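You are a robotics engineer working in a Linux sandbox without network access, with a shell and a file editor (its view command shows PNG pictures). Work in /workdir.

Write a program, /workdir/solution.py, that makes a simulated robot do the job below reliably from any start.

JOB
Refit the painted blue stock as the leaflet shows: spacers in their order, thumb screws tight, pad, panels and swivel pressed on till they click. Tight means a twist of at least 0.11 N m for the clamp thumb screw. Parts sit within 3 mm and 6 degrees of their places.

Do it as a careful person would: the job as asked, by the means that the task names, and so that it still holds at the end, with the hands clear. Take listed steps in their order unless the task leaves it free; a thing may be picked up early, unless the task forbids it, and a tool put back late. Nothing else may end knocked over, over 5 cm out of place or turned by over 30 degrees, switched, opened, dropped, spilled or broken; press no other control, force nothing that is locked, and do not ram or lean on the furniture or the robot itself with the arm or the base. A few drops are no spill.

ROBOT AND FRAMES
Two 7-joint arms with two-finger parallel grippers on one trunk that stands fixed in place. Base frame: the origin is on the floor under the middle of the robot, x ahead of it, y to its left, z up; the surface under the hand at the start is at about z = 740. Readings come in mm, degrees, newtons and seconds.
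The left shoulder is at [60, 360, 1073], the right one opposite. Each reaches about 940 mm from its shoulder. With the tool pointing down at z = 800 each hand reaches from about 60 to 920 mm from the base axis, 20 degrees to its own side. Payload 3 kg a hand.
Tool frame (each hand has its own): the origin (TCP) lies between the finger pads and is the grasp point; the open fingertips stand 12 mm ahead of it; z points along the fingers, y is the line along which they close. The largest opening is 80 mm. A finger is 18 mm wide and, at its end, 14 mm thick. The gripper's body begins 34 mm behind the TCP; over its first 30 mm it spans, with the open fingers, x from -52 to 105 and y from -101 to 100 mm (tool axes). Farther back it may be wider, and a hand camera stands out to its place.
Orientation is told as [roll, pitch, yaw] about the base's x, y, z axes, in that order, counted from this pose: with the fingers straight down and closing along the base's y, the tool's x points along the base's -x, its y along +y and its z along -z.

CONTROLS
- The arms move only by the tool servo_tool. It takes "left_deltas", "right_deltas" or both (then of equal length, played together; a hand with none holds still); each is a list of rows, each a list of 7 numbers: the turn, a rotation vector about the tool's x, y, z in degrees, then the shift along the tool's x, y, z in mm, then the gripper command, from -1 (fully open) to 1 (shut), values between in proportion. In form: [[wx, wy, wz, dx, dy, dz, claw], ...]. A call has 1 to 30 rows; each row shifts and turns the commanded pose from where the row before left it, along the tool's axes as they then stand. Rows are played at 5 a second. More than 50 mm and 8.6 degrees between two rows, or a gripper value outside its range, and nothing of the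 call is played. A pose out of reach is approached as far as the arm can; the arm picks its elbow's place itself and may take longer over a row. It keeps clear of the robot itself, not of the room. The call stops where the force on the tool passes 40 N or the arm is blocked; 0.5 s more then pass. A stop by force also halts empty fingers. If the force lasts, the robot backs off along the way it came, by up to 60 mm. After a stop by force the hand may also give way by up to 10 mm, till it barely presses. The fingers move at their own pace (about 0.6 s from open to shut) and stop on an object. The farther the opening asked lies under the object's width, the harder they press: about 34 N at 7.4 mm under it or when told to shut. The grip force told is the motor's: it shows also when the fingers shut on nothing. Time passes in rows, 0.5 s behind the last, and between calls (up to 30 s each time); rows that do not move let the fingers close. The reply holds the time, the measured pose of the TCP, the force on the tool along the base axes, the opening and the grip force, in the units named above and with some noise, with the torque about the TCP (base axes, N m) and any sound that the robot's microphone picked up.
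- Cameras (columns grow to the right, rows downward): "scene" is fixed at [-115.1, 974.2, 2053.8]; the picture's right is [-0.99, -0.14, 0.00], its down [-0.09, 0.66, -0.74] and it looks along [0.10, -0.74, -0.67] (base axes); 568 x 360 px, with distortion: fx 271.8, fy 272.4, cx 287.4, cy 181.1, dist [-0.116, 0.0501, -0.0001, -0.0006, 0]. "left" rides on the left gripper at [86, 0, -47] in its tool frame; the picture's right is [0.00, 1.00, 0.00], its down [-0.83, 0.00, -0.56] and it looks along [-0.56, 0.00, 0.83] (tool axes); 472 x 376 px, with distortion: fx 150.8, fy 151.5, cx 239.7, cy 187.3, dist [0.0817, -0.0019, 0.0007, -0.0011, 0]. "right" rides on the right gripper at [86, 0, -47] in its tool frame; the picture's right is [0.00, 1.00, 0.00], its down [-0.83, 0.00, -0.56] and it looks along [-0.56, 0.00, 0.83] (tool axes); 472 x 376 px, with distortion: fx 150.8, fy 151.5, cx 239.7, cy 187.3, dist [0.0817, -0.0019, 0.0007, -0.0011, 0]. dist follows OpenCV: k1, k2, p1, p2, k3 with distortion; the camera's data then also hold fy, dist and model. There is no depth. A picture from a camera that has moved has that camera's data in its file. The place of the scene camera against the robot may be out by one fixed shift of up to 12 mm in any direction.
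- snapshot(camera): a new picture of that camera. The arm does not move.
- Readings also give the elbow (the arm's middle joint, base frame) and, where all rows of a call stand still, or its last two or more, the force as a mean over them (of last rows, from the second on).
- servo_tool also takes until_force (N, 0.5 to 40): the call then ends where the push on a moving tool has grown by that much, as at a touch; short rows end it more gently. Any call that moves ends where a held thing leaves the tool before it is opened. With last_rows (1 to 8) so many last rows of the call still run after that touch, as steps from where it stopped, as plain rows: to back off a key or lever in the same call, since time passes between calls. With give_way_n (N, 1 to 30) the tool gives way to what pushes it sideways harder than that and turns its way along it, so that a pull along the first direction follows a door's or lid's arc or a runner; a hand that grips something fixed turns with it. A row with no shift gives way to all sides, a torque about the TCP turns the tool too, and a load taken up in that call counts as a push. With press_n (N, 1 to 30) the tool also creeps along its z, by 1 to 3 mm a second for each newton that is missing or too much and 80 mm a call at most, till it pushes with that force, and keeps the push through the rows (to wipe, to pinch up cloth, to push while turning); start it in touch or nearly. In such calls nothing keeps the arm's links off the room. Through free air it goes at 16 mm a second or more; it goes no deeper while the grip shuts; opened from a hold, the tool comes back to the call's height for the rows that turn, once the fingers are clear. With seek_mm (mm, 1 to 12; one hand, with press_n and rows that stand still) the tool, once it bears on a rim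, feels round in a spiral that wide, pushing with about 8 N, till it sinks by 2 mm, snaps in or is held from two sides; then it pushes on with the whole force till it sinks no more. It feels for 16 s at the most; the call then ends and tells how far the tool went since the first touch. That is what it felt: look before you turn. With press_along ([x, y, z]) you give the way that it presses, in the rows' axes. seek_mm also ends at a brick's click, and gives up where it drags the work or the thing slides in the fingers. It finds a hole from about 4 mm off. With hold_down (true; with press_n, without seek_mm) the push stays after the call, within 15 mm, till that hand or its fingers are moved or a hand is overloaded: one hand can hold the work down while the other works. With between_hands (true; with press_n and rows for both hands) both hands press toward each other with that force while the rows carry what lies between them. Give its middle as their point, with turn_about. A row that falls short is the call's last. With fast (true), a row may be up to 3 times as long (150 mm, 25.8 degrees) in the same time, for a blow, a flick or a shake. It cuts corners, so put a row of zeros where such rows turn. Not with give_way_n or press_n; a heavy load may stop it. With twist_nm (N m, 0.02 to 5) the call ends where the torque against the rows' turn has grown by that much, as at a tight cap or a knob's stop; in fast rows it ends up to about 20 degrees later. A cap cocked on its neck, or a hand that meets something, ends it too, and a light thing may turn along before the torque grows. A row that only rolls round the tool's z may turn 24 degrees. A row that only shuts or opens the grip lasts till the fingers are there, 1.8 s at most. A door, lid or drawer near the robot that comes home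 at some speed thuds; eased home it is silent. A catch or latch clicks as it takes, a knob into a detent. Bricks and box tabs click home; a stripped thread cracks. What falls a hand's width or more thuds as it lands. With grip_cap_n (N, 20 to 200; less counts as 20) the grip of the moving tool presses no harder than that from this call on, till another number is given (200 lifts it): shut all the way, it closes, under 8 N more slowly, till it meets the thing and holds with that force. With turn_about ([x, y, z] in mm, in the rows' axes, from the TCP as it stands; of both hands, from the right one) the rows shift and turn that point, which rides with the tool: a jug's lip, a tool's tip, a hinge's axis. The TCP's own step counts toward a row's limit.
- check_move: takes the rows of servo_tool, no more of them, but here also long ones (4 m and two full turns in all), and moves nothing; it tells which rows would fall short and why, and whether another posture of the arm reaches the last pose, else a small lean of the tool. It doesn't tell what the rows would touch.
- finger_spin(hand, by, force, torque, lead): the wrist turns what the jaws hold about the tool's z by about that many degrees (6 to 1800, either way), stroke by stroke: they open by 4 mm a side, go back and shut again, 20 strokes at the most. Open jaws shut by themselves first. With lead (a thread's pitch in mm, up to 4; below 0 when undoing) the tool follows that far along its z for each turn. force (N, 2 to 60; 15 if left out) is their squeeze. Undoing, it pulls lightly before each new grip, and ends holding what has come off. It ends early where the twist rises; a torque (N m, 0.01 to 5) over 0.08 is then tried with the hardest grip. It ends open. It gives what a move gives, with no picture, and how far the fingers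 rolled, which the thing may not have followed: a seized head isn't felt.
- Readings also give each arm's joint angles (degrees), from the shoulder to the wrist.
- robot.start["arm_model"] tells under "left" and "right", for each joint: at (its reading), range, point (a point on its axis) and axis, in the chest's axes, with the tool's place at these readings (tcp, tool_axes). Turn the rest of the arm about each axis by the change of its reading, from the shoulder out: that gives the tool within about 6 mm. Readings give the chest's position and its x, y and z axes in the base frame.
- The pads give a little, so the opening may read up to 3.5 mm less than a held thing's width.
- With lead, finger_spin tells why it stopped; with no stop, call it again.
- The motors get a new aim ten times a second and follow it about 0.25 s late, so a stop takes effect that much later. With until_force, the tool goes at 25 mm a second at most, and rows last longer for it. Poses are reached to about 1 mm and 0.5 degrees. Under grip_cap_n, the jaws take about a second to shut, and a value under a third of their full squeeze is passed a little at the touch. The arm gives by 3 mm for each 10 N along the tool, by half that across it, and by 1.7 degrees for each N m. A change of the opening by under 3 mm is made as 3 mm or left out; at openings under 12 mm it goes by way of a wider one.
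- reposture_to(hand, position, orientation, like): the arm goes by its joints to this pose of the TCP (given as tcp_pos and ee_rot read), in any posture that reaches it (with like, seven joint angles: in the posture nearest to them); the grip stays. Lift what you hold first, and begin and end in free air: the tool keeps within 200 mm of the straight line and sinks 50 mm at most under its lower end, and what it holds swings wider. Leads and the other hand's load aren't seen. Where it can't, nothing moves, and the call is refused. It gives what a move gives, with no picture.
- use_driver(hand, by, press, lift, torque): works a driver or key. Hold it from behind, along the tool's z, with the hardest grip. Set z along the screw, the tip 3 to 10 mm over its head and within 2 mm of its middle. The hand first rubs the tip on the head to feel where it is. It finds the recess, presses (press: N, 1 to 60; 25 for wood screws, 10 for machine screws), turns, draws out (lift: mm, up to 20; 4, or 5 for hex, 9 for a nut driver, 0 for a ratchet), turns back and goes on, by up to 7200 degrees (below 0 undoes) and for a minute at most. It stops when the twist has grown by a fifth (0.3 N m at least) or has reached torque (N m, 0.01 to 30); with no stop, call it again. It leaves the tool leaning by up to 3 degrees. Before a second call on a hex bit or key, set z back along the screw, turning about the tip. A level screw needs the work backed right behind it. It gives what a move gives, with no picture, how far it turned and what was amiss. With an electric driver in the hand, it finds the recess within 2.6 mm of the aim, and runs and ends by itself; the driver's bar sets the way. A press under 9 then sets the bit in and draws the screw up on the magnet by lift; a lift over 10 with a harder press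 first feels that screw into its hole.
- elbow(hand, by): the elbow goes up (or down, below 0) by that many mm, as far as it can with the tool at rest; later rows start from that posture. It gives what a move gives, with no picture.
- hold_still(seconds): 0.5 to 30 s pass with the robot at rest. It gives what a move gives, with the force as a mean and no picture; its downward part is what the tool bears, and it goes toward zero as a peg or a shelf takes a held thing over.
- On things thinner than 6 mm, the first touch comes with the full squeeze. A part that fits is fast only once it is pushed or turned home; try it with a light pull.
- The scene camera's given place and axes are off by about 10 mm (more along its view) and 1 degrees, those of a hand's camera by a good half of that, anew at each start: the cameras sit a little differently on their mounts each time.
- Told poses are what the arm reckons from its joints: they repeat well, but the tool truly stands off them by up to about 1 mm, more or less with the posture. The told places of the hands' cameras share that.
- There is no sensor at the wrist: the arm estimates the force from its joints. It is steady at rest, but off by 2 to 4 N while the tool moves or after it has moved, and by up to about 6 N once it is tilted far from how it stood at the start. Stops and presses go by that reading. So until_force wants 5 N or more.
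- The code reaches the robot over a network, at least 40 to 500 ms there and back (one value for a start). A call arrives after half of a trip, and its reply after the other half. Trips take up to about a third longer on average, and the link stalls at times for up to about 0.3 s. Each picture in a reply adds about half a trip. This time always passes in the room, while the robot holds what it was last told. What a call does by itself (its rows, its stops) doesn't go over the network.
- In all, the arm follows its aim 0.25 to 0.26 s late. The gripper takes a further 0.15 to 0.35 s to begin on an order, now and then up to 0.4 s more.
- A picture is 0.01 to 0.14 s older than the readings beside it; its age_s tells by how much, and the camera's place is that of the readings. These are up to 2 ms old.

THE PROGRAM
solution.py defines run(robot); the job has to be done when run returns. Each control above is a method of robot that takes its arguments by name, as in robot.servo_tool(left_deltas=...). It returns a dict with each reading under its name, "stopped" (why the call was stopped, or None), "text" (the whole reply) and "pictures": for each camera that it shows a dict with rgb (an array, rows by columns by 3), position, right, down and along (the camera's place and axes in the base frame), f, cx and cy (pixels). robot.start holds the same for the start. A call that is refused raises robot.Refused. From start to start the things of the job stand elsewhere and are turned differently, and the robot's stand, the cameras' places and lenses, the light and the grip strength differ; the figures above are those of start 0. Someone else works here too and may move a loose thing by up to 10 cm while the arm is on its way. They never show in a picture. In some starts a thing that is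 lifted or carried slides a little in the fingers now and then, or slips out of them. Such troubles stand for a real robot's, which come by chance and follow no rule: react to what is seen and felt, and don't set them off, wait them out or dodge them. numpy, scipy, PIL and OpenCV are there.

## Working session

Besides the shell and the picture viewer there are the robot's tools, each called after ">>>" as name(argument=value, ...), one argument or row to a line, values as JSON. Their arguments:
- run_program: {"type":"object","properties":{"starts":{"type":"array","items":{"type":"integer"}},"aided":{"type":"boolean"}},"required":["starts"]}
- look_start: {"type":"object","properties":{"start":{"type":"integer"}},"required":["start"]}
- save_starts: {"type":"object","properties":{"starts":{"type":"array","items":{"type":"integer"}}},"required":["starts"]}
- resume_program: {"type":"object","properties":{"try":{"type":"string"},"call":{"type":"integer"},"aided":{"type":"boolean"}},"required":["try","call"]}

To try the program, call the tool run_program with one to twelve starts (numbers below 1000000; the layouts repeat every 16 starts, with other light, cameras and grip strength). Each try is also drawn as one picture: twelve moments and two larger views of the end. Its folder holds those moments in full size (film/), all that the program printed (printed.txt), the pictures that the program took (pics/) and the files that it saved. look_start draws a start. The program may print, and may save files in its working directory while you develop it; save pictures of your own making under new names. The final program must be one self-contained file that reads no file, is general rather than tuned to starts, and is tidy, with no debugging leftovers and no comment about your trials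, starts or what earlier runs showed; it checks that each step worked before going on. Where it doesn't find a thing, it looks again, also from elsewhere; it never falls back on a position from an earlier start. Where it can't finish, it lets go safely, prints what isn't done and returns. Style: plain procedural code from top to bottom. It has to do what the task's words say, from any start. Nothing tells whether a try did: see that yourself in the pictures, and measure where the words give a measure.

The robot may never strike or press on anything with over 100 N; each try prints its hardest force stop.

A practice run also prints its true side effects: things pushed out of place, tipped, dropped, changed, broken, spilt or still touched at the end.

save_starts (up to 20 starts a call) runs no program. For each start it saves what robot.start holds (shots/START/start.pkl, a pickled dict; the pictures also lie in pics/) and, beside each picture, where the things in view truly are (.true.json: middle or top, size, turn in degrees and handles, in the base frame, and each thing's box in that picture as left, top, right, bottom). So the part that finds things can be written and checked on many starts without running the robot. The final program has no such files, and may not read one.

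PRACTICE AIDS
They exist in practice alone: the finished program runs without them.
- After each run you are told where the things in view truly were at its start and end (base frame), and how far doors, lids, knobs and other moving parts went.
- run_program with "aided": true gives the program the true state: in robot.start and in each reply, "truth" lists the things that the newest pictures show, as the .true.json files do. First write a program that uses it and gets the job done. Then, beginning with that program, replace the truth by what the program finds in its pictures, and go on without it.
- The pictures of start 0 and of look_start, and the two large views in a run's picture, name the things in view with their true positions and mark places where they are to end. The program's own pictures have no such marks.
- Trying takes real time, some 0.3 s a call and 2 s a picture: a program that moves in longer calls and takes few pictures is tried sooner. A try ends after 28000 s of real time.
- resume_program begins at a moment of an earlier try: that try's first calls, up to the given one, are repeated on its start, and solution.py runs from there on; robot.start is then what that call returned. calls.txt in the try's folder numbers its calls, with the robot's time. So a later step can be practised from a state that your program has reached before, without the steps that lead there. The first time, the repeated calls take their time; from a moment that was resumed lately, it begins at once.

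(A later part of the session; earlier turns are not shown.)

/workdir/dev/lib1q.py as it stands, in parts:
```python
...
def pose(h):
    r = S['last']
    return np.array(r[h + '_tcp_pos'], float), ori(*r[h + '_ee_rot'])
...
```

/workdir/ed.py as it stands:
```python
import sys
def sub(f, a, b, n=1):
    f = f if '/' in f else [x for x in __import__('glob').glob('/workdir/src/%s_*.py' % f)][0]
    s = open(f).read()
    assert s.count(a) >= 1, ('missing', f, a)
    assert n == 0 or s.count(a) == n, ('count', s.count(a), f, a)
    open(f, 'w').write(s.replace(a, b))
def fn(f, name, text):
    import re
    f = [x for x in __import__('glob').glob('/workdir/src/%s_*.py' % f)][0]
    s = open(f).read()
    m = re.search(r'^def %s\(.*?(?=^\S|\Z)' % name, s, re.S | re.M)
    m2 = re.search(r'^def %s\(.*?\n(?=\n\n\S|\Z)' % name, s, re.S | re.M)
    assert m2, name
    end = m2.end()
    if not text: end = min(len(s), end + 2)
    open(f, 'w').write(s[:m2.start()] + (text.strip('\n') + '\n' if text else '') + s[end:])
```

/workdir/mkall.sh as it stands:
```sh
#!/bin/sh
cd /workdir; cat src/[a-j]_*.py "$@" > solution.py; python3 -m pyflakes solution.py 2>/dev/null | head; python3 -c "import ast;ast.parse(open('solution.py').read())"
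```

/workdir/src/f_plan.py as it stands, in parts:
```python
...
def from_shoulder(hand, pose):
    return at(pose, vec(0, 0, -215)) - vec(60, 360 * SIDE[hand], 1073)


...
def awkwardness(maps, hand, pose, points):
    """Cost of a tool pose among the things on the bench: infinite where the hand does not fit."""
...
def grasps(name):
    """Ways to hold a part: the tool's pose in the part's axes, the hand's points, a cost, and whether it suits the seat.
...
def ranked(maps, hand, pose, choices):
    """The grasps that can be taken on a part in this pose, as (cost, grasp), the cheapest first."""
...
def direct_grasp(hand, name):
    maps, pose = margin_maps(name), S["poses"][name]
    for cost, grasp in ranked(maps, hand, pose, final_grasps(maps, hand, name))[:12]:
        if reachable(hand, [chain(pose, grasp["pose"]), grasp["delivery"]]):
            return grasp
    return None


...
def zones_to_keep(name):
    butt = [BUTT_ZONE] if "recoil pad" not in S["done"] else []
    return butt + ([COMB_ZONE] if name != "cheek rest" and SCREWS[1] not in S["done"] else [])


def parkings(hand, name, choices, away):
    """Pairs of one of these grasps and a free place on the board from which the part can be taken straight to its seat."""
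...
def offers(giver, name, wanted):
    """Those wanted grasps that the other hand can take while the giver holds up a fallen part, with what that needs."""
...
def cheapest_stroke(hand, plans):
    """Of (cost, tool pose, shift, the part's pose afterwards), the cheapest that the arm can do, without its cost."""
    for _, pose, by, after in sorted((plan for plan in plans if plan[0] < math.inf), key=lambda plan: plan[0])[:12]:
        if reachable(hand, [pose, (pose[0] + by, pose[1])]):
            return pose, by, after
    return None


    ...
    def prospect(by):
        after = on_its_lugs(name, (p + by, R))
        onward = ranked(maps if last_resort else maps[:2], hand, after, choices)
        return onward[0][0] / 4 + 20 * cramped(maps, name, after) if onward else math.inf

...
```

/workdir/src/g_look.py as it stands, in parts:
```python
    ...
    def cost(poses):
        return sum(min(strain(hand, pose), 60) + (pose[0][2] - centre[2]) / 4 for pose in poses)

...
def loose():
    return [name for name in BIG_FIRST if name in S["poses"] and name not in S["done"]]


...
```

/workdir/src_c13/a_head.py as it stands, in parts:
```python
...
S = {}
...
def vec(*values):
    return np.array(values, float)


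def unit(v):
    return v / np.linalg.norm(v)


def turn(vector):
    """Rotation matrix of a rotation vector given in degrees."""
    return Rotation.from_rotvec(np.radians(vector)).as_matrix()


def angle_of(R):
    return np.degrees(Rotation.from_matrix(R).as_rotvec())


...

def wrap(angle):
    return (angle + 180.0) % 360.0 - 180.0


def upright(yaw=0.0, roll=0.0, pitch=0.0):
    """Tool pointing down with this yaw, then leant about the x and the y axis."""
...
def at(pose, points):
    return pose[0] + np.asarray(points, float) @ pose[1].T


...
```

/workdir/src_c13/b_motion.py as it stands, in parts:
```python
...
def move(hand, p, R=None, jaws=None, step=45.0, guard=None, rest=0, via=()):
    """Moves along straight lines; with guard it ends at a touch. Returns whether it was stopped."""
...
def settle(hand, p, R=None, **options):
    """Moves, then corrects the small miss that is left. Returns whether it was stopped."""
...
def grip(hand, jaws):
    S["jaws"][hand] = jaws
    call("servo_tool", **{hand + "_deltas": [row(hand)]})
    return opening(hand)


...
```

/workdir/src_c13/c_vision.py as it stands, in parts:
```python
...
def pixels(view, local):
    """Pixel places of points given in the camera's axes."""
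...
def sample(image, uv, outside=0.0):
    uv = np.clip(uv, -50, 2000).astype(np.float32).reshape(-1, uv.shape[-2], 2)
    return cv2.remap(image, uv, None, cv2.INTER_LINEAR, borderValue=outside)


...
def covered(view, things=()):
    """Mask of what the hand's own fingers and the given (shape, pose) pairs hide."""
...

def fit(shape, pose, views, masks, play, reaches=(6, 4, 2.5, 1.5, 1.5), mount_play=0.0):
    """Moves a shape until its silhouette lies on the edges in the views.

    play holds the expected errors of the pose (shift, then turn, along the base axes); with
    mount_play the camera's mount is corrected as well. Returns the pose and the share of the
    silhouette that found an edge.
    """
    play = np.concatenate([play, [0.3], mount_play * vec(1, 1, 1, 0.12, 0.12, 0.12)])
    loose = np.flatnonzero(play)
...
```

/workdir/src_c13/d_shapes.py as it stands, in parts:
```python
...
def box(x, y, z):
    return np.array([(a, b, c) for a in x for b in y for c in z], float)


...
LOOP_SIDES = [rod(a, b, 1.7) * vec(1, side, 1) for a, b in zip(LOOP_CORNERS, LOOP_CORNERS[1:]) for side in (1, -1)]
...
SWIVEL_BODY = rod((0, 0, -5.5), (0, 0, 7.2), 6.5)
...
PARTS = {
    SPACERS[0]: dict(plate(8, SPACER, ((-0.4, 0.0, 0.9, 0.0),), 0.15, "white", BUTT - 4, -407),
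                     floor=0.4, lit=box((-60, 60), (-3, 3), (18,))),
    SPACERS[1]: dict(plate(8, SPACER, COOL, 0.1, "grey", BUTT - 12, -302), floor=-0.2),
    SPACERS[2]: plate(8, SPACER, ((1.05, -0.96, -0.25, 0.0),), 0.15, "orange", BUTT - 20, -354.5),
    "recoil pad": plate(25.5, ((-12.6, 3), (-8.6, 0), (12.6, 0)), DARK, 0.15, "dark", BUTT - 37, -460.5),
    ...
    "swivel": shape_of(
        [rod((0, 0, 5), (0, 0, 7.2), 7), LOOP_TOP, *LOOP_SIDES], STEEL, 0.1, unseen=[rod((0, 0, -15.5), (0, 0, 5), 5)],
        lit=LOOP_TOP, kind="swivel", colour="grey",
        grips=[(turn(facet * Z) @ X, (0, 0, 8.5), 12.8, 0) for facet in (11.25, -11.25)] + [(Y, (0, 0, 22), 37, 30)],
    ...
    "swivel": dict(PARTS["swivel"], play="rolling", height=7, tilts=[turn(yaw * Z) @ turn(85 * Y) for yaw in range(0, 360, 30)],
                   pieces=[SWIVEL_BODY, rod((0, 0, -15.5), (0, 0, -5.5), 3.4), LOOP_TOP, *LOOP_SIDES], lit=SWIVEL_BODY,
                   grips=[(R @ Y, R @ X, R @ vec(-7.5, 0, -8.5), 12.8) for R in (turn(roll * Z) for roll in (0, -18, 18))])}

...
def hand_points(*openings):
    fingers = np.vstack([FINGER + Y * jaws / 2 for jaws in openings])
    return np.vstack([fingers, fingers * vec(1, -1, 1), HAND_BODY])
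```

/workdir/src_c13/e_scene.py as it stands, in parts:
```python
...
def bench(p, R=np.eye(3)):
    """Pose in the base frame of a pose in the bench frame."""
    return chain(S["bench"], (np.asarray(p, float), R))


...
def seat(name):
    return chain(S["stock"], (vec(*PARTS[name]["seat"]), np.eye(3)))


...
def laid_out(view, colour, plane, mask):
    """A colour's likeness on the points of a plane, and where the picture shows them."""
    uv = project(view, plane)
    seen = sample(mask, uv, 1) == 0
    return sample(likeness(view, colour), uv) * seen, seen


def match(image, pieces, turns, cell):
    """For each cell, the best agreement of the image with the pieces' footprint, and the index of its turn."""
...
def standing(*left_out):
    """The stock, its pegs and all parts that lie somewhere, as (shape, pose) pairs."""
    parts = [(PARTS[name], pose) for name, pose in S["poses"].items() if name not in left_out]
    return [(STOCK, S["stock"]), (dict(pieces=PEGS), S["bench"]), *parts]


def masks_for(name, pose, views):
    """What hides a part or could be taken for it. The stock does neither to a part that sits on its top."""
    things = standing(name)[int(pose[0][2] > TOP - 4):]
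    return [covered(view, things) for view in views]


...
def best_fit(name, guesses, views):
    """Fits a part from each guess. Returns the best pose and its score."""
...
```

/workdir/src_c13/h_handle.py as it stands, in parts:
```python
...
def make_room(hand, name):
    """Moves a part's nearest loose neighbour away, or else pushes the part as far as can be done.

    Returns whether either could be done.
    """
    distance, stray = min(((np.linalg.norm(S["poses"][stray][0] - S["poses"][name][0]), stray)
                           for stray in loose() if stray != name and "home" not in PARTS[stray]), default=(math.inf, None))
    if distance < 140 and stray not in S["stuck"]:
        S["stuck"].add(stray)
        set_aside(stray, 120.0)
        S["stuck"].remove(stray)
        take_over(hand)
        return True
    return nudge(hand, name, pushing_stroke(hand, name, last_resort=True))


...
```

```bash
cd /workdir && ls -t dev | head -70 | tr '\n' ' '; grep -l "rng\|random" dev/*.py | tr '\n' ' '; sed -n 352,512p src/f_plan.py
```

```text
s1.py c3.py c2.py c1.py calib.py st2.py st1.py nook.py trace.py swv2.py swv.py scores.py w4.py w1.py w3.py w2.py idx.pkl idx.py t6.py t5.py reg3.py t4.py resc1.py t3.py t1.py t2.py reg2.py fall4.py fall3.py fall1.py fall2.py base.py sw.py vf.py exp_tip.py exp_meet.py exp_drop.py v41.py hops.py reg.py smoke.py plan1.py mc.py layouts.pkl cache.py e2.py e1.py peek.py t14.py t13.py t12.py t11.py t10.py t9.py t8.py t7.py par_carbon.pkl par_swivel.pkl par_cheek.pkl par_rubber.pkl par_pad.pkl par_screw.pkl par_orange.pkl inst.pkl shapes.py top.pkl cal2.pkl cal.pkl collect.py dbg.py dev/c3.py dev/exp_drop.py dev/mc.py dev/t7.py dev/trace.py dev/w2.py         if reachable(hand, [chain(pose, grasp["pose"]), chain(place, grasp["pose"])]):
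            return grasp, place
    return None


def swept(grasp):
    """Points of a hand on its way to a grasp, in the part's axes, and the room that each of them needs."""
    points = np.vstack([grasp["points"] - back * Z for back in (0, 10, 25)])
    return at(grasp["pose"], points), np.tile(np.where(grasp["points"][:, 2] > -30, 1.8, 7.0), 3)


def meeting(poses):
    """For the two tools' poses in a part's axes: the part's pose in the air that suits both arms best, with its cost."""
    left, right = (poses[hand][1][:, 2] for hand in HANDS)
    spread = math.degrees(math.acos(np.clip(left @ right, -1, 1)))
    best = (math.inf, None)
    for swing in (0, 30, -30) if 80 < spread < 151 else ():
        across, up = unit(right - left), -unit(left + right)
        place = MEETING, turn(swing * Z) @ np.array([np.cross(across, up), across, up])
        tools = {hand: chain(place, poses[hand]) for hand in HANDS}
        wrists = [abs(wrist_angle(hand, pose, unwrapped_yaw(hand, pose)) + 15) for hand, pose in tools.items()]
        cost = spread / 15 + abs(swing) / 15 + sum(wrists) / 40
        if max(wrists) < 110 and cost < best[0]:
            best = cost, place
    return best


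def offers(giver, name, wanted):
    """Those wanted grasps that the other hand can take while the giver holds up a fallen part, with what that needs."""
    styles, pairs, found = set(), [], []
    for cost, given in ranked(margin_maps(name), giver, S["poses"][name], rescue_grasps(name)):
        if given["style"] not in styles:
            styles.add(given["style"])
            points, room = swept(given)
            tree = cKDTree(points)
            for grasp in wanted:
                more, place = meeting({giver: given["pose"], other(giver): grasp["pose"]})
                if place:
                    pairs.append((tree, room, dict(grasp, cost=cost + more + grasp["cost"], given=given, meeting=place)))
    for tree, room, grasp in sorted(pairs, key=lambda pair: pair[2]["cost"]):
        points, needed = swept(grasp)
        gaps, nearest = tree.query(points, distance_upper_bound=15)
        if (gaps > needed + room[nearest % len(room)]).all():
            found.append(grasp)
        if len(found) >= 100:
            break
    return found


def rescue(giver, name):
    """An offer that both arms can do, and where the other hand then puts the part; None if there is none.

    The swivel, which stands up only in a hole, goes straight to its seat.
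    """
    taker, pose = other(giver), S["poses"][name]
    if name == "swivel":
        found = offers(giver, name, final_grasps(margin_maps(name), taker, name))[:12]
        plans = [(grasp, chain(grasp["delivery"], inverse(grasp["pose"]))) for grasp in found]
    else:
        plans = parkings(taker, name, offers(giver, name, sorted(grasps(name), key=lambda grasp: grasp["cost"])[:250]), 0.0)
    for grasp, place in plans:
        if (reachable(giver, [chain(where, grasp["given"]["pose"]) for where in (pose, grasp["meeting"])])
                and reachable(taker, [chain(where, grasp["pose"]) for where in (grasp["meeting"], place)])):
            return grasp, place
    return None


def on_its_lugs(name, pose):
    """The pose that a panel which has tipped onto a long edge has once it is level again; else the pose itself."""
    p, R = pose
    foot = p - 8 * R[:, 2]
    tipped = name == "carbon panel" and abs(R[2, 0]) > 0.25 and foot[2] < floor_under(foot) + 3
    return (vec(foot[0], foot[1], floor_under(foot) + 8), turn(heading(R[:, 0]) * Z)) if tipped else pose


def cramped(maps, name, pose):
    return clearance(maps[2][0], pose, PARTS[name]["points"]) < -3


def cheapest_stroke(hand, plans):
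    """Of (cost, tool pose, shift, the part's pose afterwards), the cheapest that the arm can do, without its cost."""
    for _, pose, by, after in sorted((plan for plan in plans if plan[0] < math.inf), key=lambda plan: plan[0])[:12]:
        if reachable(hand, [pose, (pose[0] + by, pose[1])]):
            return pose, by, after
    return None


def levelling_stroke(hand, name):
    """A slanting stroke of the shut fingertips that presses a tipped panel's raised edge down."""
    maps, normal = margin_maps(name), S["poses"][name][1][:, 2]
    level = on_its_lugs(name, S["poses"][name])
    if normal @ level[1][:, 2] > 0.99 or cramped(maps, name, level) or not ranked(maps, hand, level, grasps(name)):
        return None
    uphill = -unit(normal * vec(1, 1, 0))
    end, by = level[0] + 6 * uphill + 20.2 * Z, 18 * uphill - 10 * Z
    turns = [upright(heading(uphill) + yaw) for yaw in range(0, 360, 90)]
    return cheapest_stroke(hand, [(awkwardness(maps, hand, (end, R), hand_points(0)), (end - by, R), by, level) for R in turns])


def free_run(heights, name, way):
    """The lengths, in steps of 10 mm, by which a part can slide along a way without running into anything."""
    (p, R), hull, lengths = S["poses"][name], PARTS[name]["hull"], []
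    allowed = np.maximum(*under(heights, (p, R), hull)) + 1
    for length in range(10, 260, 10):
        x, y, _ = on_bench(p + length * way)
        if (under(heights, (p + length * way, R), hull)[0] > allowed).any() or min(x - TABLE_FRONT, y - TABLE_END) < 40:
            break
        lengths.append(length)
    return lengths


def pushing_stroke(hand, name, last_resort=False):
    """A level stroke of the shut fingertips that pushes a part to where the fingers can get at it, or further still.

    As a last resort, a place where they only just fit will do, or a part of the way there.
    """
    def prospect(by):
        after = on_its_lugs(name, (p + by, R))
        onward = ranked(maps if last_resort else maps[:2], hand, after, choices)
        return onward[0][0] / 4 + 20 * cramped(maps, name, after) if onward else math.inf

    (p, R), maps, plans = S["poses"][name], margin_maps(name), []
    choices = rescue_grasps(name) if has_fallen(name, (p, R)) else grasps(name)[::3]
    edge = heading(R[:, np.abs(R[2, :2]).argmin()])
    lenient = cv2.erode(maps[-1][0], np.ones((3, 3), np.uint8))
    for angle in range(0, 360, 15):
        way = S["bench"][1] @ turn(angle * Z) @ X
        lengths = free_run(lenient, name, way)
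        enough = next((length for length in lengths[:2] + lengths[2::3] if prospect(length * way) < math.inf), None)
        if enough is None:
            continue
        oblique = abs(math.sin(math.radians(2 * (heading(way) - edge)))) * (name not in SCREWS)
        costs = {length: min(prospect(length * way), 40 if last_resort else math.inf) + 35 * oblique + enough / 15
                 - (length - enough) / 5 for length in lengths if length <= enough + 30 and (last_resort or length > enough - 30)}
        for cost, pose, run in pushers(maps, hand, at((p, R), PARTS[name]["pieces"][0]), way, max(costs) + 10):
            more, length = min(((costs[length], length) for length in costs if length < run), default=(math.inf, 0))
            plans.append((cost + more, pose, (length + 10) * way, (p + length * way, R)))
    return cheapest_stroke(hand, plans)


def pushers(maps, hand, body, way, most):
    """Tool poses with the shut fingertips low behind a body, as (cost, pose, how far they can go along a way)."""
    points, middle, found = hand_points(0), body.mean(0), []
    along = (body - middle) @ way
    behind, rear = middle + (along.min() - 5) * way, body[along < along.min() + 2]
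    highest = min(max(middle[2], rear[:, 2].mean() - 3), body[:, 2].max() - 4)
    for yaw, skew, roll, pitch in itertools.product(range(0, 360, 90), (0, 14, -14), (0, 12, -12), (0, 7, 11, -7, -16)):
        R = upright(heading(way) + yaw + skew, roll, pitch)
        tips = points[points[:, 2] > 14.5 - np.ptp(body[:, 2])] @ R.T
        for aside in (0, 6, -6):
            p = behind + aside * np.cross(way, Z) - (tips @ way).max() * way - 10 * R[:, 2]
            p[2] = highest - tips[:, 2].min()
            rooms = (clearance(maps[-1][0], (p + length * way, R), points) - 1.5 for length in range(0, most + 1, 10))
            rooms = list(itertools.takewhile(lambda room: room > 0, rooms))
            if len(rooms) > 2:
                low, run = p - min(rooms) * Z, 10 * (len(rooms) - 1)
                cost = max(awkwardness(maps, hand, (low + share * run * way, R), points) for share in (0, 0.5, 1))
                found.append((cost + abs(aside) / 2 + abs(skew) / 3, (low, R), run))
    return found
```

```bash
cd /workdir && cat dev/mc.py; sed -n 117,160p src/b_motion.py
```

```text
exec(open('/workdir/dev/base.py').read())
reachable = lambda h, p: True
LAY = pickle.load(open('/workdir/dev/layouts.pkl', 'rb'))
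def quick(hand, name):
    maps = margin_maps(name)
    return bool(ranked(maps, hand, S['poses'][name], grasps(name)))
def flatpose(name, x, y, yaw, rng):
    k = PARTS[name]['kind']; R = turn(yaw * Z)
    if k == 'screw': R = R @ turn(-rng.choice([67, 90]) * Y)
    p = bench(vec(x, y, 0))[0]; f = floor_under(p)
    return vec(p[0], p[1], f - (PARTS[name]['points'] @ R.T)[:, 2].min() - (4 if k == 'panel' else 0)), R
if sys.argv[1] == 'c':
    d = load('/workdir/runs/045_start3/fit113.pkl'); S['poses']['carbon panel'] = d['result'][0]; del S['poses'][SCREWS[1]]
    t = time.time(); q = pushing_stroke('left', 'carbon panel'); print(q and (on_bench(q[0][0]), lean_and_yaw(q[0][1]), q[1]), time.time() - t); S['poses']['carbon panel'] = q[2]; print(relocation('left','carbon panel',0)); q = levelling_stroke('left', 'carbon panel'); print(q and (on_bench(q[0][0]), lean_and_yaw(q[0][1]), q[1], on_bench(q[2][0]))); sys.exit()
rng = np.random.default_rng(int(sys.argv[1])); stat = {}
for it in range(int(sys.argv[2])):
    s = int(rng.integers(16)); L = LAY[s]; S.update(L, done=set(), poses={k: v for k, v in L['poses'].items() if v is not None})
    name = str(rng.choice(['cheek rest', *SCREWS, 'rubber panel', 'carbon panel']))
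    x0, y0, _ = on_bench(S['poses'][name][0])
    if y0 < -560: continue
    hm = height_map(name)
    for _ in range(50):
        a, r = rng.uniform(0, 6.283), rng.uniform(50, 100); x, y = x0 + r * np.cos(a), y0 + r * np.sin(a)
        pose = flatpose(name, x, y, rng.uniform(0, 360), rng); b, own = under(widened(hm, 4), pose, PARTS[name]['hull'])
        if b.max() == floor_under(pose[0]) and on_bench(at(pose, PARTS[name]['hull']))[:, 0].min() > TABLE_FRONT and under(hm, pose, PARTS[name]['hull'])[0].min() == b.max(): break
    else: continue
    S['poses'][name] = pose; hand = hand_for(name)
    res = 'grip' if quick(hand, name) else 'push' if pushing_stroke(hand, name) else 'FAIL'
    stat[name[:6], res] = stat.get((name[:6], res), 0) + 1
    if res != 'grip': print(s, name, res, on_bench(pose[0]), 'yaw %.0f' % heading(pose[1][:, 1]), 'leaf', on_bench(S['leaflet'][0])[:2], hand, 'reach %.0f' % np.linalg.norm(from_shoulder(hand, (pose[0], DOWN))), flush=True)
print(sorted(stat.items()))
def shift_both(left, right, step=3.0):
    count = max(1, math.ceil(max(np.linalg.norm(left), np.linalg.norm(right)) / step))
    rows = {}
    for hand, by in zip(HANDS, (left, right)):
        p, R = S["command"][hand]
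        rows[hand + "_deltas"] = [row(hand, shift=R.T @ by / count)] * count + [row(hand)] * 2
        S["command"][hand] = S["aim"][hand] = (p + by, R)
    if call("servo_tool", **rows)["stopped"]:
        raise Trouble("the two hands were stopped")


def both_places():
    return np.array([tool(hand)[0] for hand in HANDS])


def both_forces():
    return np.array([force(hand) for hand in HANDS])


def settle_both(goals, across):
    """Brings both hands to their goals and leaves their squeeze, along across, as it is."""
    for attempt in range(5):
        misses = goals - both_places()
        misses += np.outer((misses @ across).mean() - misses @ across, across)
        if attempt and np.abs(misses).max() < 0.45:
            break
        shift_both(*misses)


def grip(hand, jaws):
    S["jaws"][hand] = jaws
    call("servo_tool", **{hand + "_deltas": [row(hand)]})
    return opening(hand)


def check_grip(hand):
    if hand in S["held"]:
        name, _, width, _ = S["held"][hand]
        if "left the tool" in (S["reply"]["stopped"] or "") or abs(opening(hand) - width) > 3:
            S["held"][hand][2] = math.inf
            raise Trouble("the %s has slipped" % name)
```

```bash
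cd /workdir && ./mkall.sh && python3 - <<'E'
import ast,re,collections
s=open('solution.py').read(); t=ast.parse(s)
names=[n.name for n in t.body if isinstance(n,(ast.FunctionDef,ast.ClassDef))]
for n in t.body:
    if isinstance(n,ast.Assign):
        for x in ast.walk(n.targets[0]):
            if isinstance(x,ast.Name): names.append(x.id)
used=collections.Counter(x.id for x in ast.walk(t) if isinstance(x,ast.Name) and isinstance(x.ctx,ast.Load))
print('unused',[n for n in names if not used[n]]); print('dups',[n for n,c in collections.Counter(names).items() if c>1])
L=s.split('\n'); print(len(L),'lines; >120:',sum(len(l)>120 for l in L),'>130:',sum(len(l)>130 for l in L),max(map(len,L)))
for f in t.body:
    if isinstance(f,ast.FunctionDef):
        args=[a.arg for a in f.args.args]; u={x.id for x in ast.walk(f) if isinstance(x,ast.Name) and isinstance(x.ctx,ast.Load)}
        st={x.id for x in ast.walk(f) if isinstance(x,ast.Name) and isinstance(x.ctx,ast.Store)}
        bad=[a for a in args+list(st) if a not in u and a!='_']
        if bad: print(f.name,bad)
keys=collections.Counter(re.findall(r'S\["(\w[\w ]*)"\]',s)); print(dict(keys))
for i,l in enumerate(L):
    if len(l)>120: print(i+1,len(l),end='; ')
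E
python3 -m pyflakes --version; python3 -m pycodestyle --version; python3 -m black --version
```

```text
unused ['wrap']
dups []
2145 lines; >120: 36 >130: 3 134
direct_grasp ['cost']
{'reply': 9, 'robot': 5, 'latched': 7, 'command': 14, 'aim': 11, 'jaws': 7, 'held': 28, 'mount': 7, 'white': 4, 'cheek rest': 2, 'rubber panel': 1, 'carbon panel': 1, 'swivel': 1, 'bench': 16, 'stock': 21, 'poses': 60, 'leaflet': 4, 'upset': 7, 'failures': 8, 'done': 5, 'leaflet score': 3, 'surveys': 2, 'stale': 4, 'stuck': 3}
391 122; 404 121; 513 132; 543 128; 545 124; 584 127; 687 125; 742 129; 753 122; 755 127; 824 122; 828 131; 830 121; 899 123; 927 128; 955 127; 964 124; 1017 123; 1063 121; 1086 125; 1095 125; 1128 127; 1154 123; 1194 121; 1220 121; 1241 124; 1278 128; 1315 130; 1425 127; 1442 121; 1480 123; 1684 134; 1704 122; 1715 123; 1773 123; 1976 121; 
python3.13: No module named pyflakes
python3.13: No module named pycodestyle
python3.13: No module named black
```

```bash
cd /workdir && grep -n "wrap(" dev/*.py | head -3; awk 'length>120 {print FILENAME":"FNR": "$0}' src/* | sed 's/src\///; s/_[a-z]*\.py//'
```

```text
dev/w2.py:21:            e=at(inverse(tp),pose[0]); res.setdefault((kind,k),[]).append([*e,wrap(heading(pose[1][:,0])-heading(tp[1][:,0])),score])
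dev/w3.py:30:            e=at(inverse(tp),pose[0]); res.setdefault((kind,k),[]).append([*e,wrap(heading(pose[1][:,0])-heading(tp[1][:,0])),score])
c:158:             slope = np.stack([((pixels(view, local + 0.05 * axis) - uv) * normal).sum(1) for axis in (X, Y, Z)], 1) / 0.05
c:171:             change[loose] = np.linalg.solve(normal_matrix, slopes.T @ (trust * misses) - total[loose] / play[loose] ** 2)
d:104:         grips=[(X, (0, y, 12), 56.5, abs(y) / 2) for y in (0, -8, 8)] + [(Y, (x, 0, 12), 37, 3 + abs(x) / 4) for x in (0, -13, 13)],
d:134:     "swivel": dict(PARTS["swivel"], play="rolling", height=7, tilts=[turn(yaw * Z) @ turn(85 * Y) for yaw in range(0, 360, 30)],
d:136:                    grips=[(R @ Y, R @ X, R @ vec(-7.5, 0, -8.5), 12.8) for R in (turn(roll * Z) for roll in (0, -18, 18))])}
e:10:         "on the rods": vec(0.2, 6, 0.2, 0.1, 0.1, 0.3), "flat": vec(6, 6, 1, 0.2, 0.2, 8), "rolling": vec(6, 6, 4, 10, 10, 15)}
e:113:     score, which = match(paper / np.maximum(seen, 1) * (plane[..., 0] > 116), [box((-4, 20), (-210, 210), (0,))], turns, 4.0)
e:168:     """Likely places of a part, from matching its footprint with each picture laid onto the bench: for each, the poses to try."""
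e:179:         image = laid_out(view, shape["colour"], at(S["bench"], plane), covered(view, standing(name)[on_top:]))[0] * ground
e:181:         for cell in map(tuple, np.argwhere((score > 0.3) & (score == cv2.dilate(score, np.ones((11, 11), np.uint8))) & steep)):
e:250:     """The best pose for a part in these pictures, and its score. After a mishap it may lie any way, even on the stock."""
e:254:     places = [guesses for fallen, on_top in itertools.product(ways, levels) for guesses in candidates(name, views, fallen, on_top)]
e:256:     return max((best_fit(name, guesses, views) for guesses in places), key=lambda result: result[1], default=(None, 0.0))
f:69:     """Reading of the sixth joint with the arm in the plane of the tool's z, and the wrist's distance from the shoulder."""
f:97:     cost += 12 * sum(np.linalg.norm(pose[0] - p) < 10 and np.abs(np.diag(R.T @ pose[1])).min() > 0.97 for p, R in S["failures"])
f:125:         between += [(a[0] + (b[0] - a[0]) * i / count, turn(angle_of(b[1] @ a[1].T) * i / count) @ a[1]) for i in range(count)]
f:134:     """Asks the robot whether the arm can visit these poses in turn, coming from above, with spare degrees for its wrist."""
f:187:             lean = 20 * (abs(S["reply"][hand + "_joint angles"][4]) > 110) * unit(np.cross(from_shoulder(hand, (p, R)), Z))
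f:233:     """Ways to hold a part: the tool's pose in the part's axes, the hand's points, a cost, and whether it suits the seat.
f:256:                         pose=pose, width=width, jaws=width + spare, points=points, slope=0.2 if 0.5 < across[2] < 1 else 0.5,
f:265:     for (rank, (across, down, centre, width)), side, spare in itertools.product(enumerate(shape["grips"]), (1, -1), (14, 8)):
f:298:     found = [(grasp, deliveries(maps, hand, name, grasp["pose"], grasp["points"])) for grasp in grasps(name) if grasp["final"]]
f:324:     """Pairs of one of these grasps and a free place on the board from which the part can be taken straight to its seat."""
f:364:     """For the two tools' poses in a part's axes: the part's pose in the air that suits both arms best, with its cost."""
f:390:                     pairs.append((tree, room, dict(grasp, cost=cost + more + grasp["cost"], given=given, meeting=place)))
f:411:         plans = parkings(taker, name, offers(giver, name, sorted(grasps(name), key=lambda grasp: grasp["cost"])[:250]), 0.0)
f:448:     return cheapest_stroke(hand, [(awkwardness(maps, hand, (end, R), hand_points(0)), (end - by, R), by, level) for R in turns])
f:485:                  - (length - enough) / 5 for length in lengths if length <= enough + 30 and (last_resort or length > enough - 30)}
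g:85:             found = fit(STOCK, rough, views, masks, vec(5, 5, 2, 0.5, 0.5, 2), (10, 8, 6, 4, 2.5, 1.5, 1.5, 1.5), mount_play=5)
g:102:     return np.linalg.norm(sight) < 1.5 * sight[2] and np.mean(sample(masks_for(name, pose, [view])[0], uv, 1) == 0) > 0.6
g:140:     """Updates the stock's pose; the parts on it ride along. Beyond its play between the pegs, the whole board has slid."""
h:124:     missed = move(taker, p - 60 * R[:, 2], step=15) or settle(taker, p, guard=9, step=5) or abs(grip(taker, 0) - grasp["width"]) > 3.5
h:144:         inside = [((points > zone.min(0)[:2]) & (points < zone.max(0)[:2])).all(1).any() for zone in zones_to_keep(stray)]
h:155:                            for stray in loose() if stray != name and "home" not in PARTS[stray]), default=(math.inf, None))
i:16:     """Where the holes most likely are, from the offsets and depths tried: on their bevelled rims a part sinks a little."""
i:219:     """Shuts the fingers on the flat of the swivel's loop, which turns it square to the stock while it is not latched."""
```

```bash
cd /workdir && cp -r src src_c14 && echo "def wrap(a): return (a + 180.0) % 360.0 - 180.0" >> dev/base.py && python3 - <<'E'
exec(open('ed.py').read())
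sub('a','''def wrap(angle):
    return (angle + 180.0) % 360.0 - 180.0


''','')
sub('c','''            slope = np.stack([((pixels(view, local + 0.05 * axis) - uv) * normal).sum(1) for axis in (X, Y, Z)], 1) / 0.05
''','''            flows = [(pixels(view, local + 0.05 * axis) - uv) / 0.05 for axis in (X, Y, Z)]
            slope = np.stack([(flow * normal).sum(1) for flow in flows], 1)
''')
sub('c','''            change[loose] = np.linalg.solve(normal_matrix, slopes.T @ (trust * misses) - total[loose] / play[loose] ** 2)
''','''            pull = slopes.T @ (trust * misses) - total[loose] / play[loose] ** 2
            change[loose] = np.linalg.solve(normal_matrix, pull)
''')
sub('d','''for y in (0, -8, 8)] + [(Y, (x, 0, 12)''','''for y in (0, -8, 8)]
        + [(Y, (x, 0, 12)''')
sub('d','''play="rolling", height=7, tilts=''','''play="rolling", height=7, lit=SWIVEL_BODY,
                   tilts=''')
sub('d','''*LOOP_SIDES], lit=SWIVEL_BODY,
''','''*LOOP_SIDES],
''')
sub('d','''12.8) for R in (turn(roll * Z)''','''12.8)
                          for R in (turn(roll * Z)''')
sub('e','''vec(6, 6, 1, 0.2, 0.2, 8), "rolling"''','''vec(6, 6, 1, 0.2, 0.2, 8),
        "rolling"''')
sub('e','''    score, which = match(paper / np.maximum(seen, 1) * (plane[..., 0] > 116), [box((-4, 20), (-210, 210), (0,))], turns, 4.0)
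''','''    foot = box((-4, 20), (-210, 210), (0,))
    score, which = match(paper / np.maximum(seen, 1) * (plane[..., 0] > 116), [foot], turns, 4.0)
''')
sub('e','''"""Likely places of a part, from matching its footprint with each picture laid onto the bench: for each, the poses to try."""''','''"""The poses to try at each place where a part's footprint matches a picture laid onto the bench."""''')
sub('e','''        image = laid_out(view, shape["colour"], at(S["bench"], plane), covered(view, standing(name)[on_top:]))[0] * ground
        score, which = match(image, [footprint], turns, 3.0)
        for cell in map(tuple, np.argwhere((score > 0.3) & (score == cv2.dilate(score, np.ones((11, 11), np.uint8))) & steep)):
''','''        image = laid_out(view, shape["colour"], at(S["bench"], plane), covered(view, standing(name)[on_top:]))[0]
        score, which = match(image * ground, [footprint], turns, 3.0)
        peaks = (score > 0.3) & (score == cv2.dilate(score, np.ones((11, 11), np.uint8)))
        for cell in map(tuple, np.argwhere(peaks & steep)):
''')
sub('e','''"""The best pose for a part in these pictures, and its score. After a mishap it may lie any way, even on the stock."""''','''"""A part's best pose in these pictures, and its score. After a mishap it may lie any way, even on the stock."""''')
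sub('e','''itertools.product(ways, levels) for guesses in''','''itertools.product(ways, levels)
              for guesses in''')
sub('e','''    return max((best_fit(name, guesses, views) for guesses in places), key=lambda result: result[1], default=(None, 0.0))''','''    fits = [best_fit(name, guesses, views) for guesses in places]
    return max(fits, key=lambda result: result[1], default=(None, 0.0))''')
sub('f','''"""Reading of the sixth joint with the arm in the plane of the tool's z, and the wrist's distance from the shoulder."""''','''"""The sixth joint's reading with the arm in the plane of the tool's z, and the span from shoulder to wrist."""''')
sub('f','''.min() > 0.97 for p, R in S["failures"])''','''.min() > 0.97
                     for p, R in S["failures"])''')
sub('f','''        between += [(a[0] + (b[0] - a[0]) * i / count, turn(angle_of(b[1] @ a[1].T) * i / count) @ a[1]) for i in range(count)]
''','''        spin = angle_of(b[1] @ a[1].T)
        between += [(a[0] + share * (b[0] - a[0]), turn(share * spin) @ a[1]) for share in np.arange(count) / count]
''')
sub('f','''"""Asks the robot whether the arm can visit these poses in turn, coming from above, with spare degrees for its wrist."""''','''"""Asks the robot whether the arm can visit these poses in turn from above, and then roll by spare degrees."""''')
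sub('f','''            lean = 20 * (abs(S["reply"][hand + "_joint angles"][4]) > 110) * unit(np.cross(from_shoulder(hand, (p, R)), Z))
''','''            backwards = abs(S["reply"][hand + "_joint angles"][4]) > 110
            lean = 20 * backwards * unit(np.cross(from_shoulder(hand, (p, R)), Z))
''')
sub('f','''"""Ways to hold a part: the tool's pose in the part's axes, the hand's points, a cost, and whether it suits the seat.''','''"""Ways to hold a part: the tool's pose in its axes, the hand's points, a cost, and whether it suits the seat.''')
sub('f','''points=points, slope=0.2 if 0.5 < across[2] < 1 else 0.5,
''','''points=points,
                        slope=0.2 if by_faces and across[2] < 1 else 0.5,
''')
sub('f','''    for (rank, (across, down, centre, width)), side, spare in itertools.product(enumerate(shape["grips"]), (1, -1), (14, 8)):
''','''    for rank, side, spare in itertools.product(range(len(shape["grips"])), (1, -1), (14, 8)):
        across, down, centre, width = shape["grips"][rank]
''')
sub('f','''grasp["points"])) for grasp in grasps(name) if grasp["final"]]''','''grasp["points"]))
             for grasp in grasps(name) if grasp["final"]]''')
sub('f','''    for cost, grasp in ranked(maps, hand, pose, final''','''    for _, grasp in ranked(maps, hand, pose, final''')
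sub('f','''"""Pairs of one of these grasps and a free place on the board from which the part can be taken straight to its seat."""''','''"""Pairs of one of these grasps and a free place on the board from which the part can go straight to its seat."""''')
sub('f','''"""For the two tools' poses in a part's axes: the part's pose in the air that suits both arms best, with its cost."""''','''"""For two tool poses in a part's axes: the cost of the part's best pose in the air for both arms, and that pose."""''')
sub('f','''                    pairs.append((tree, room, dict(grasp, cost=cost + more + grasp["cost"], given=given, meeting=place)))
''','''                    offer = dict(grasp, cost=cost + more + grasp["cost"], given=given, meeting=place)
                    pairs.append((tree, room, offer))
''')
sub('f','''        plans = parkings(taker, name, offers(giver, name, sorted(grasps(name), key=lambda grasp: grasp["cost"])[:250]), 0.0)
''','''        wanted = sorted(grasps(name), key=lambda grasp: grasp["cost"])[:250]
        plans = parkings(taker, name, offers(giver, name, wanted), 0.0)
''')
sub('f','''    return cheapest_stroke(hand, [(awkwardness(maps, hand, (end, R), hand_points(0)), (end - by, R), by, level) for R in turns])''','''    plans = [(awkwardness(maps, hand, (end, R), hand_points(0)), (end - by, R), by, level) for R in turns]
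    return cheapest_stroke(hand, plans)''')
sub('f','''        costs = {length: min(prospect(length * way), 40 if last_resort else math.inf) + 35 * oblique + enough / 15
                 - (length - enough) / 5 for length in lengths if length <= enough + 30 and (last_resort or length > enough - 30)}
''','''        lengths = [length for length in lengths if length <= enough + 30 and (last_resort or length > enough - 30)]
        costs = {length: min(prospect(length * way), 40 if last_resort else math.inf) + 35 * oblique + enough / 15
                 - (length - enough) / 5 for length in lengths}
''')
sub('g','''vec(5, 5, 2, 0.5, 0.5, 2), (10, 8, 6, 4, 2.5, 1.5, 1.5, 1.5), mount_play=5)''','''vec(5, 5, 2, 0.5, 0.5, 2), (10, 8, 6, 4, 2.5, 1.5, 1.5, 1.5), 5.0)''')
sub('g','''    return np.linalg.norm(sight) < 1.5 * sight[2] and np.mean(sample(masks_for(name, pose, [view])[0], uv, 1) == 0) > 0.6''','''    steep = np.linalg.norm(sight) < 1.5 * sight[2]
    return steep and np.mean(sample(masks_for(name, pose, [view])[0], uv, 1) == 0) > 0.6''')
sub('g','''"""Updates the stock's pose; the parts on it ride along. Beyond its play between the pegs, the whole board has slid."""''','''"""Updates the stock's pose; the parts on it ride along. Beyond its play between the pegs, the board has slid."""''')
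sub('h','''    missed = move(taker, p - 60 * R[:, 2], step=15) or settle(taker, p, guard=9, step=5) or abs(grip(taker, 0) - grasp["width"]) > 3.5
''','''    stopped = move(taker, p - 60 * R[:, 2], step=15) or settle(taker, p, guard=9, step=5)
    missed = stopped or abs(grip(taker, 0) - grasp["width"]) > 3.5
''')
sub('h','''.all(1).any() for zone in zones_to_keep(stray)]''','''.all(1).any()
                  for zone in zones_to_keep(stray)]''')
sub('h','''    distance, stray = min(((np.linalg.norm(S["poses"][stray][0] - S["poses"][name][0]), stray)
                           for stray in loose() if stray != name and "home" not in PARTS[stray]), default=(math.inf, None))
''','''    strays = [stray for stray in loose() if stray != name and "home" not in PARTS[stray]]
    distance, stray = min(((np.linalg.norm(S["poses"][stray][0] - S["poses"][name][0]), stray) for stray in strays),
                          default=(math.inf, None))
''')
sub('i','''"""Where the holes most likely are, from the offsets and depths tried: on their bevelled rims a part sinks a little."""''','''"""Where the holes most likely are, from the offsets and depths tried: on a bevelled rim a part sinks a little."""''')
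sub('i','''"""Shuts the fingers on the flat of the swivel's loop, which turns it square to the stock while it is not latched."""''','''"""Shuts the fingers on the flat of the swivel's loop, which turns it square to the stock unless it is latched."""''')
E
awk 'length>120 {print FILENAME":"FNR": "$0}' src/*; ./mkall.sh && python3 dev/smoke.py 057_start35/survey021 | tail -7; cat dev/smoke.py | head -30
```

```text
057_start35/survey021 missing False ['cheek rest', 'first thumb screw', 'second thumb screw', 'rubber panel', 'carbon panel']
   cheek rest 0.75 [-175.03 -423.06  770.06]
   carbon panel 0.37 [127.11  57.46 747.62]
   rubber panel 0.68 [-63.48 324.26 760.63]
   first thumb screw 0.52 [-161.87   11.23  766.73]
   second thumb screw 0.33 [128.41 142.93 754.01]
   again False [1, 1, 1, 0, 1, 2, 1, 2, 2, 2] 9 s
exec(open('/workdir/dev/base.py').read())
reachable=lambda h,p: True
for f in sys.argv[1:]:
    d=load('/workdir/runs/%s.pkl'%f); views=d['views']
    t=time.time()
    print(f,'missing',forget_missing(views,loose()), [n for n in ORDER if n not in S['poses']])
    S['leaflet']=spot_leaflet(views)[0]
    for name in BIG_FIRST:
        if name not in S['poses']:
            pose,score=recognise(name,views); print('  ',name,'%.2f'%score,pose and on_bench(pose[0]))
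            if score>GOOD/2: S['poses'][name]=pose
    print('   again',forget_missing(views,loose()),[[shows(v,n) for v in views].count(True) for n in loose()], '%.0f s'%(time.time()-t))
```

```bash
cd /workdir && python3 - <<'E'
import re
s=open('src/c_vision.py').read(); i=s.index('def fit('); s=s[:i]+re.sub(r'\bloose\b','free',s[i:]); open('src/c_vision.py','w').write(s)
s=open('src/b_motion.py').read(); s=re.sub(r'\btwist\b','skew',s); open('src/b_motion.py','w').write(s)
E
./mkall.sh; cat dev/resc1.py | head -30; sed -i 's/reachable = lambda h, p: True/reachable = lambda *a: True; S.update(failures=[], upset=set(), stuck=set())/' dev/mc.py; export OMP_NUM_THREADS=1; (timeout 500 python3 dev/mc.py 11 150 > /tmp/m0.txt 2>&1 & timeout 500 python3 dev/mc.py 12 150 > /tmp/m1.txt 2>&1; wait); tail -n 25 /tmp/m0.txt /tmp/m1.txt | cut -c1-330
```

```text
exec(open('/workdir/dev/base.py').read())
reachable=lambda h,p: True
def show(hand,name):
    t=time.time(); pose=S['poses'][name]
    r=ranked(margin_maps(name), hand, pose, rescue_grasps(name))
    o=offers(hand,name,final_grasps(margin_maps(name), other(hand), name) if name=='swivel' else sorted(grasps(name), key=lambda grasp: grasp["cost"])[:250])
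    t1=time.time()-t; t=time.time(); plan=rescue(hand,name)
    print(name,hand,on_bench(pose[0]),'giver grasps',len(r),'offers',len(o),'of',len(grasps(name)),'%.0f %.0f s'%(t1,time.time()-t))
    if plan:
        g,place=plan
        for h,gg in ((hand,g['given']),(other(hand),g)):
            P=chain(g['meeting'],gg['pose']); print('    ',h,gg['pose'][0],gg['width'],'z',gg['pose'][1][:,2],'lean',lean_and_yaw(P[1]),'wrist %.0f'%wrist_angle(h,P,unwrapped_yaw(h,P)))
        print('     cost %.1f'%g['cost'],'place',on_bench(place[0]))
    else: print('    stroke', pushing_stroke(hand,name))
if __name__=='__main__':
  for f in ['064_start47/fallen_white','064_start47/fallen_swivel','064_start47/fallen_carbon','060_start41/fit098']:
    d=load('/workdir/runs/%s.pkl'%f); name=d['name']; views=d['views']; S['upset']={name}
    S['poses'][name]=recognise(name,views)[0]
    for hand in HANDS: show(hand,name)
==> /tmp/m0.txt <==
3 carbon panel push [243.62 127.33 744.  ] yaw 5 leaf [ 174. -196.] left reach 840
9 carbon panel push [181.18 193.94 744.  ] yaw 58 leaf [190. -76.] left reach 817
1 second thumb screw FAIL [-68.89 -25.39 766.51] yaw -60 leaf [138. -60.] left reach 496
7 second thumb screw push [148.01 281.17 754.51] yaw 61 leaf [154.   4.] left reach 772
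0 rubber panel FAIL [-112.75  305.54  756.  ] yaw 171 leaf [186. -20.] left reach 515
11 carbon panel push [-112.48  162.23  756.  ] yaw -89 leaf [202. -16.] left reach 444
13 carbon panel push [191.31 329.46 744.  ] yaw -6 leaf [ 194. -116.] left reach 774
[(('carbon', 'grip'), 25), (('carbon', 'push'), 4), (('cheek ', 'grip'), 21), (('first ', 'grip'), 27), (('rubber', 'FAIL'), 1), (('rubber', 'grip'), 29), (('second', 'FAIL'), 1), (('second', 'grip'), 30), (('second', 'push'), 1)]

==> /tmp/m1.txt <==
14 carbon panel push [142.7  256.19 744.  ] yaw -99 leaf [166. -96.] left reach 672
3 carbon panel FAIL [256.4  118.95 744.  ] yaw -105 leaf [ 174. -196.] left reach 854
3 carbon panel FAIL [262.45  99.5  744.  ] yaw 165 leaf [ 174. -196.] left reach 865
0 carbon panel FAIL [137.69 305.05 744.  ] yaw 97 leaf [186. -20.] left reach 763
[(('carbon', 'FAIL'), 3), (('carbon', 'grip'), 17), (('carbon', 'push'), 1), (('cheek ', 'grip'), 28), (('first ', 'grip'), 28), (('rubber', 'grip'), 22), (('second', 'grip'), 30)]
```

```bash
cd /workdir && ./mkall.sh && wc solution.py && grep -n "truth\|open(\|pickle" solution.py | head; python3 dev/smoke.py 057_start35/survey021 2>&1 | tail -5; timeout 200 python3 dev/resc1.py 2>&1 | tail -8
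```

```text
 2164 12873 97711 solution.py
   carbon panel 0.37 [127.11  57.46 747.62]
   rubber panel 0.68 [-63.48 324.26 760.63]
   first thumb screw 0.52 [-161.87   11.23  766.73]
   second thumb screw 0.33 [128.41 142.93 754.01]
   again False [1, 1, 1, 0, 1, 2, 1, 2, 2, 2] 9 s
cheek rest left [-169.81  -77.84  767.95] giver grasps 120 offers 100 of 324 5 6 s
     left [ 48. -39.   0.] 7.5 z [-0.87  0.    0.5 ] lean (array([-60.,  -0.,   0.]), -90.0) wrist -73
     right [0.75 0.   4.  ] 30.6 z [ 0.  0. -1.] lean (array([60., -0.,  0.]), 0.0) wrist 21
     cost 13.5 place [-120.  -55.  771.]
cheek rest right [-169.81  -77.84  767.95] giver grasps 108 offers 100 of 324 5 6 s
     right [48. 39.  0.] 7.5 z [-0.87  0.    0.5 ] lean (array([60., -0.,  0.]), 90.0) wrist -73
     left [0.75 0.   4.  ] 30.6 z [ 0.  0. -1.] lean (array([-60.,  -0.,   0.]), 0.0) wrist 21
     cost 14.0 place [-120.  -80.  771.]
```

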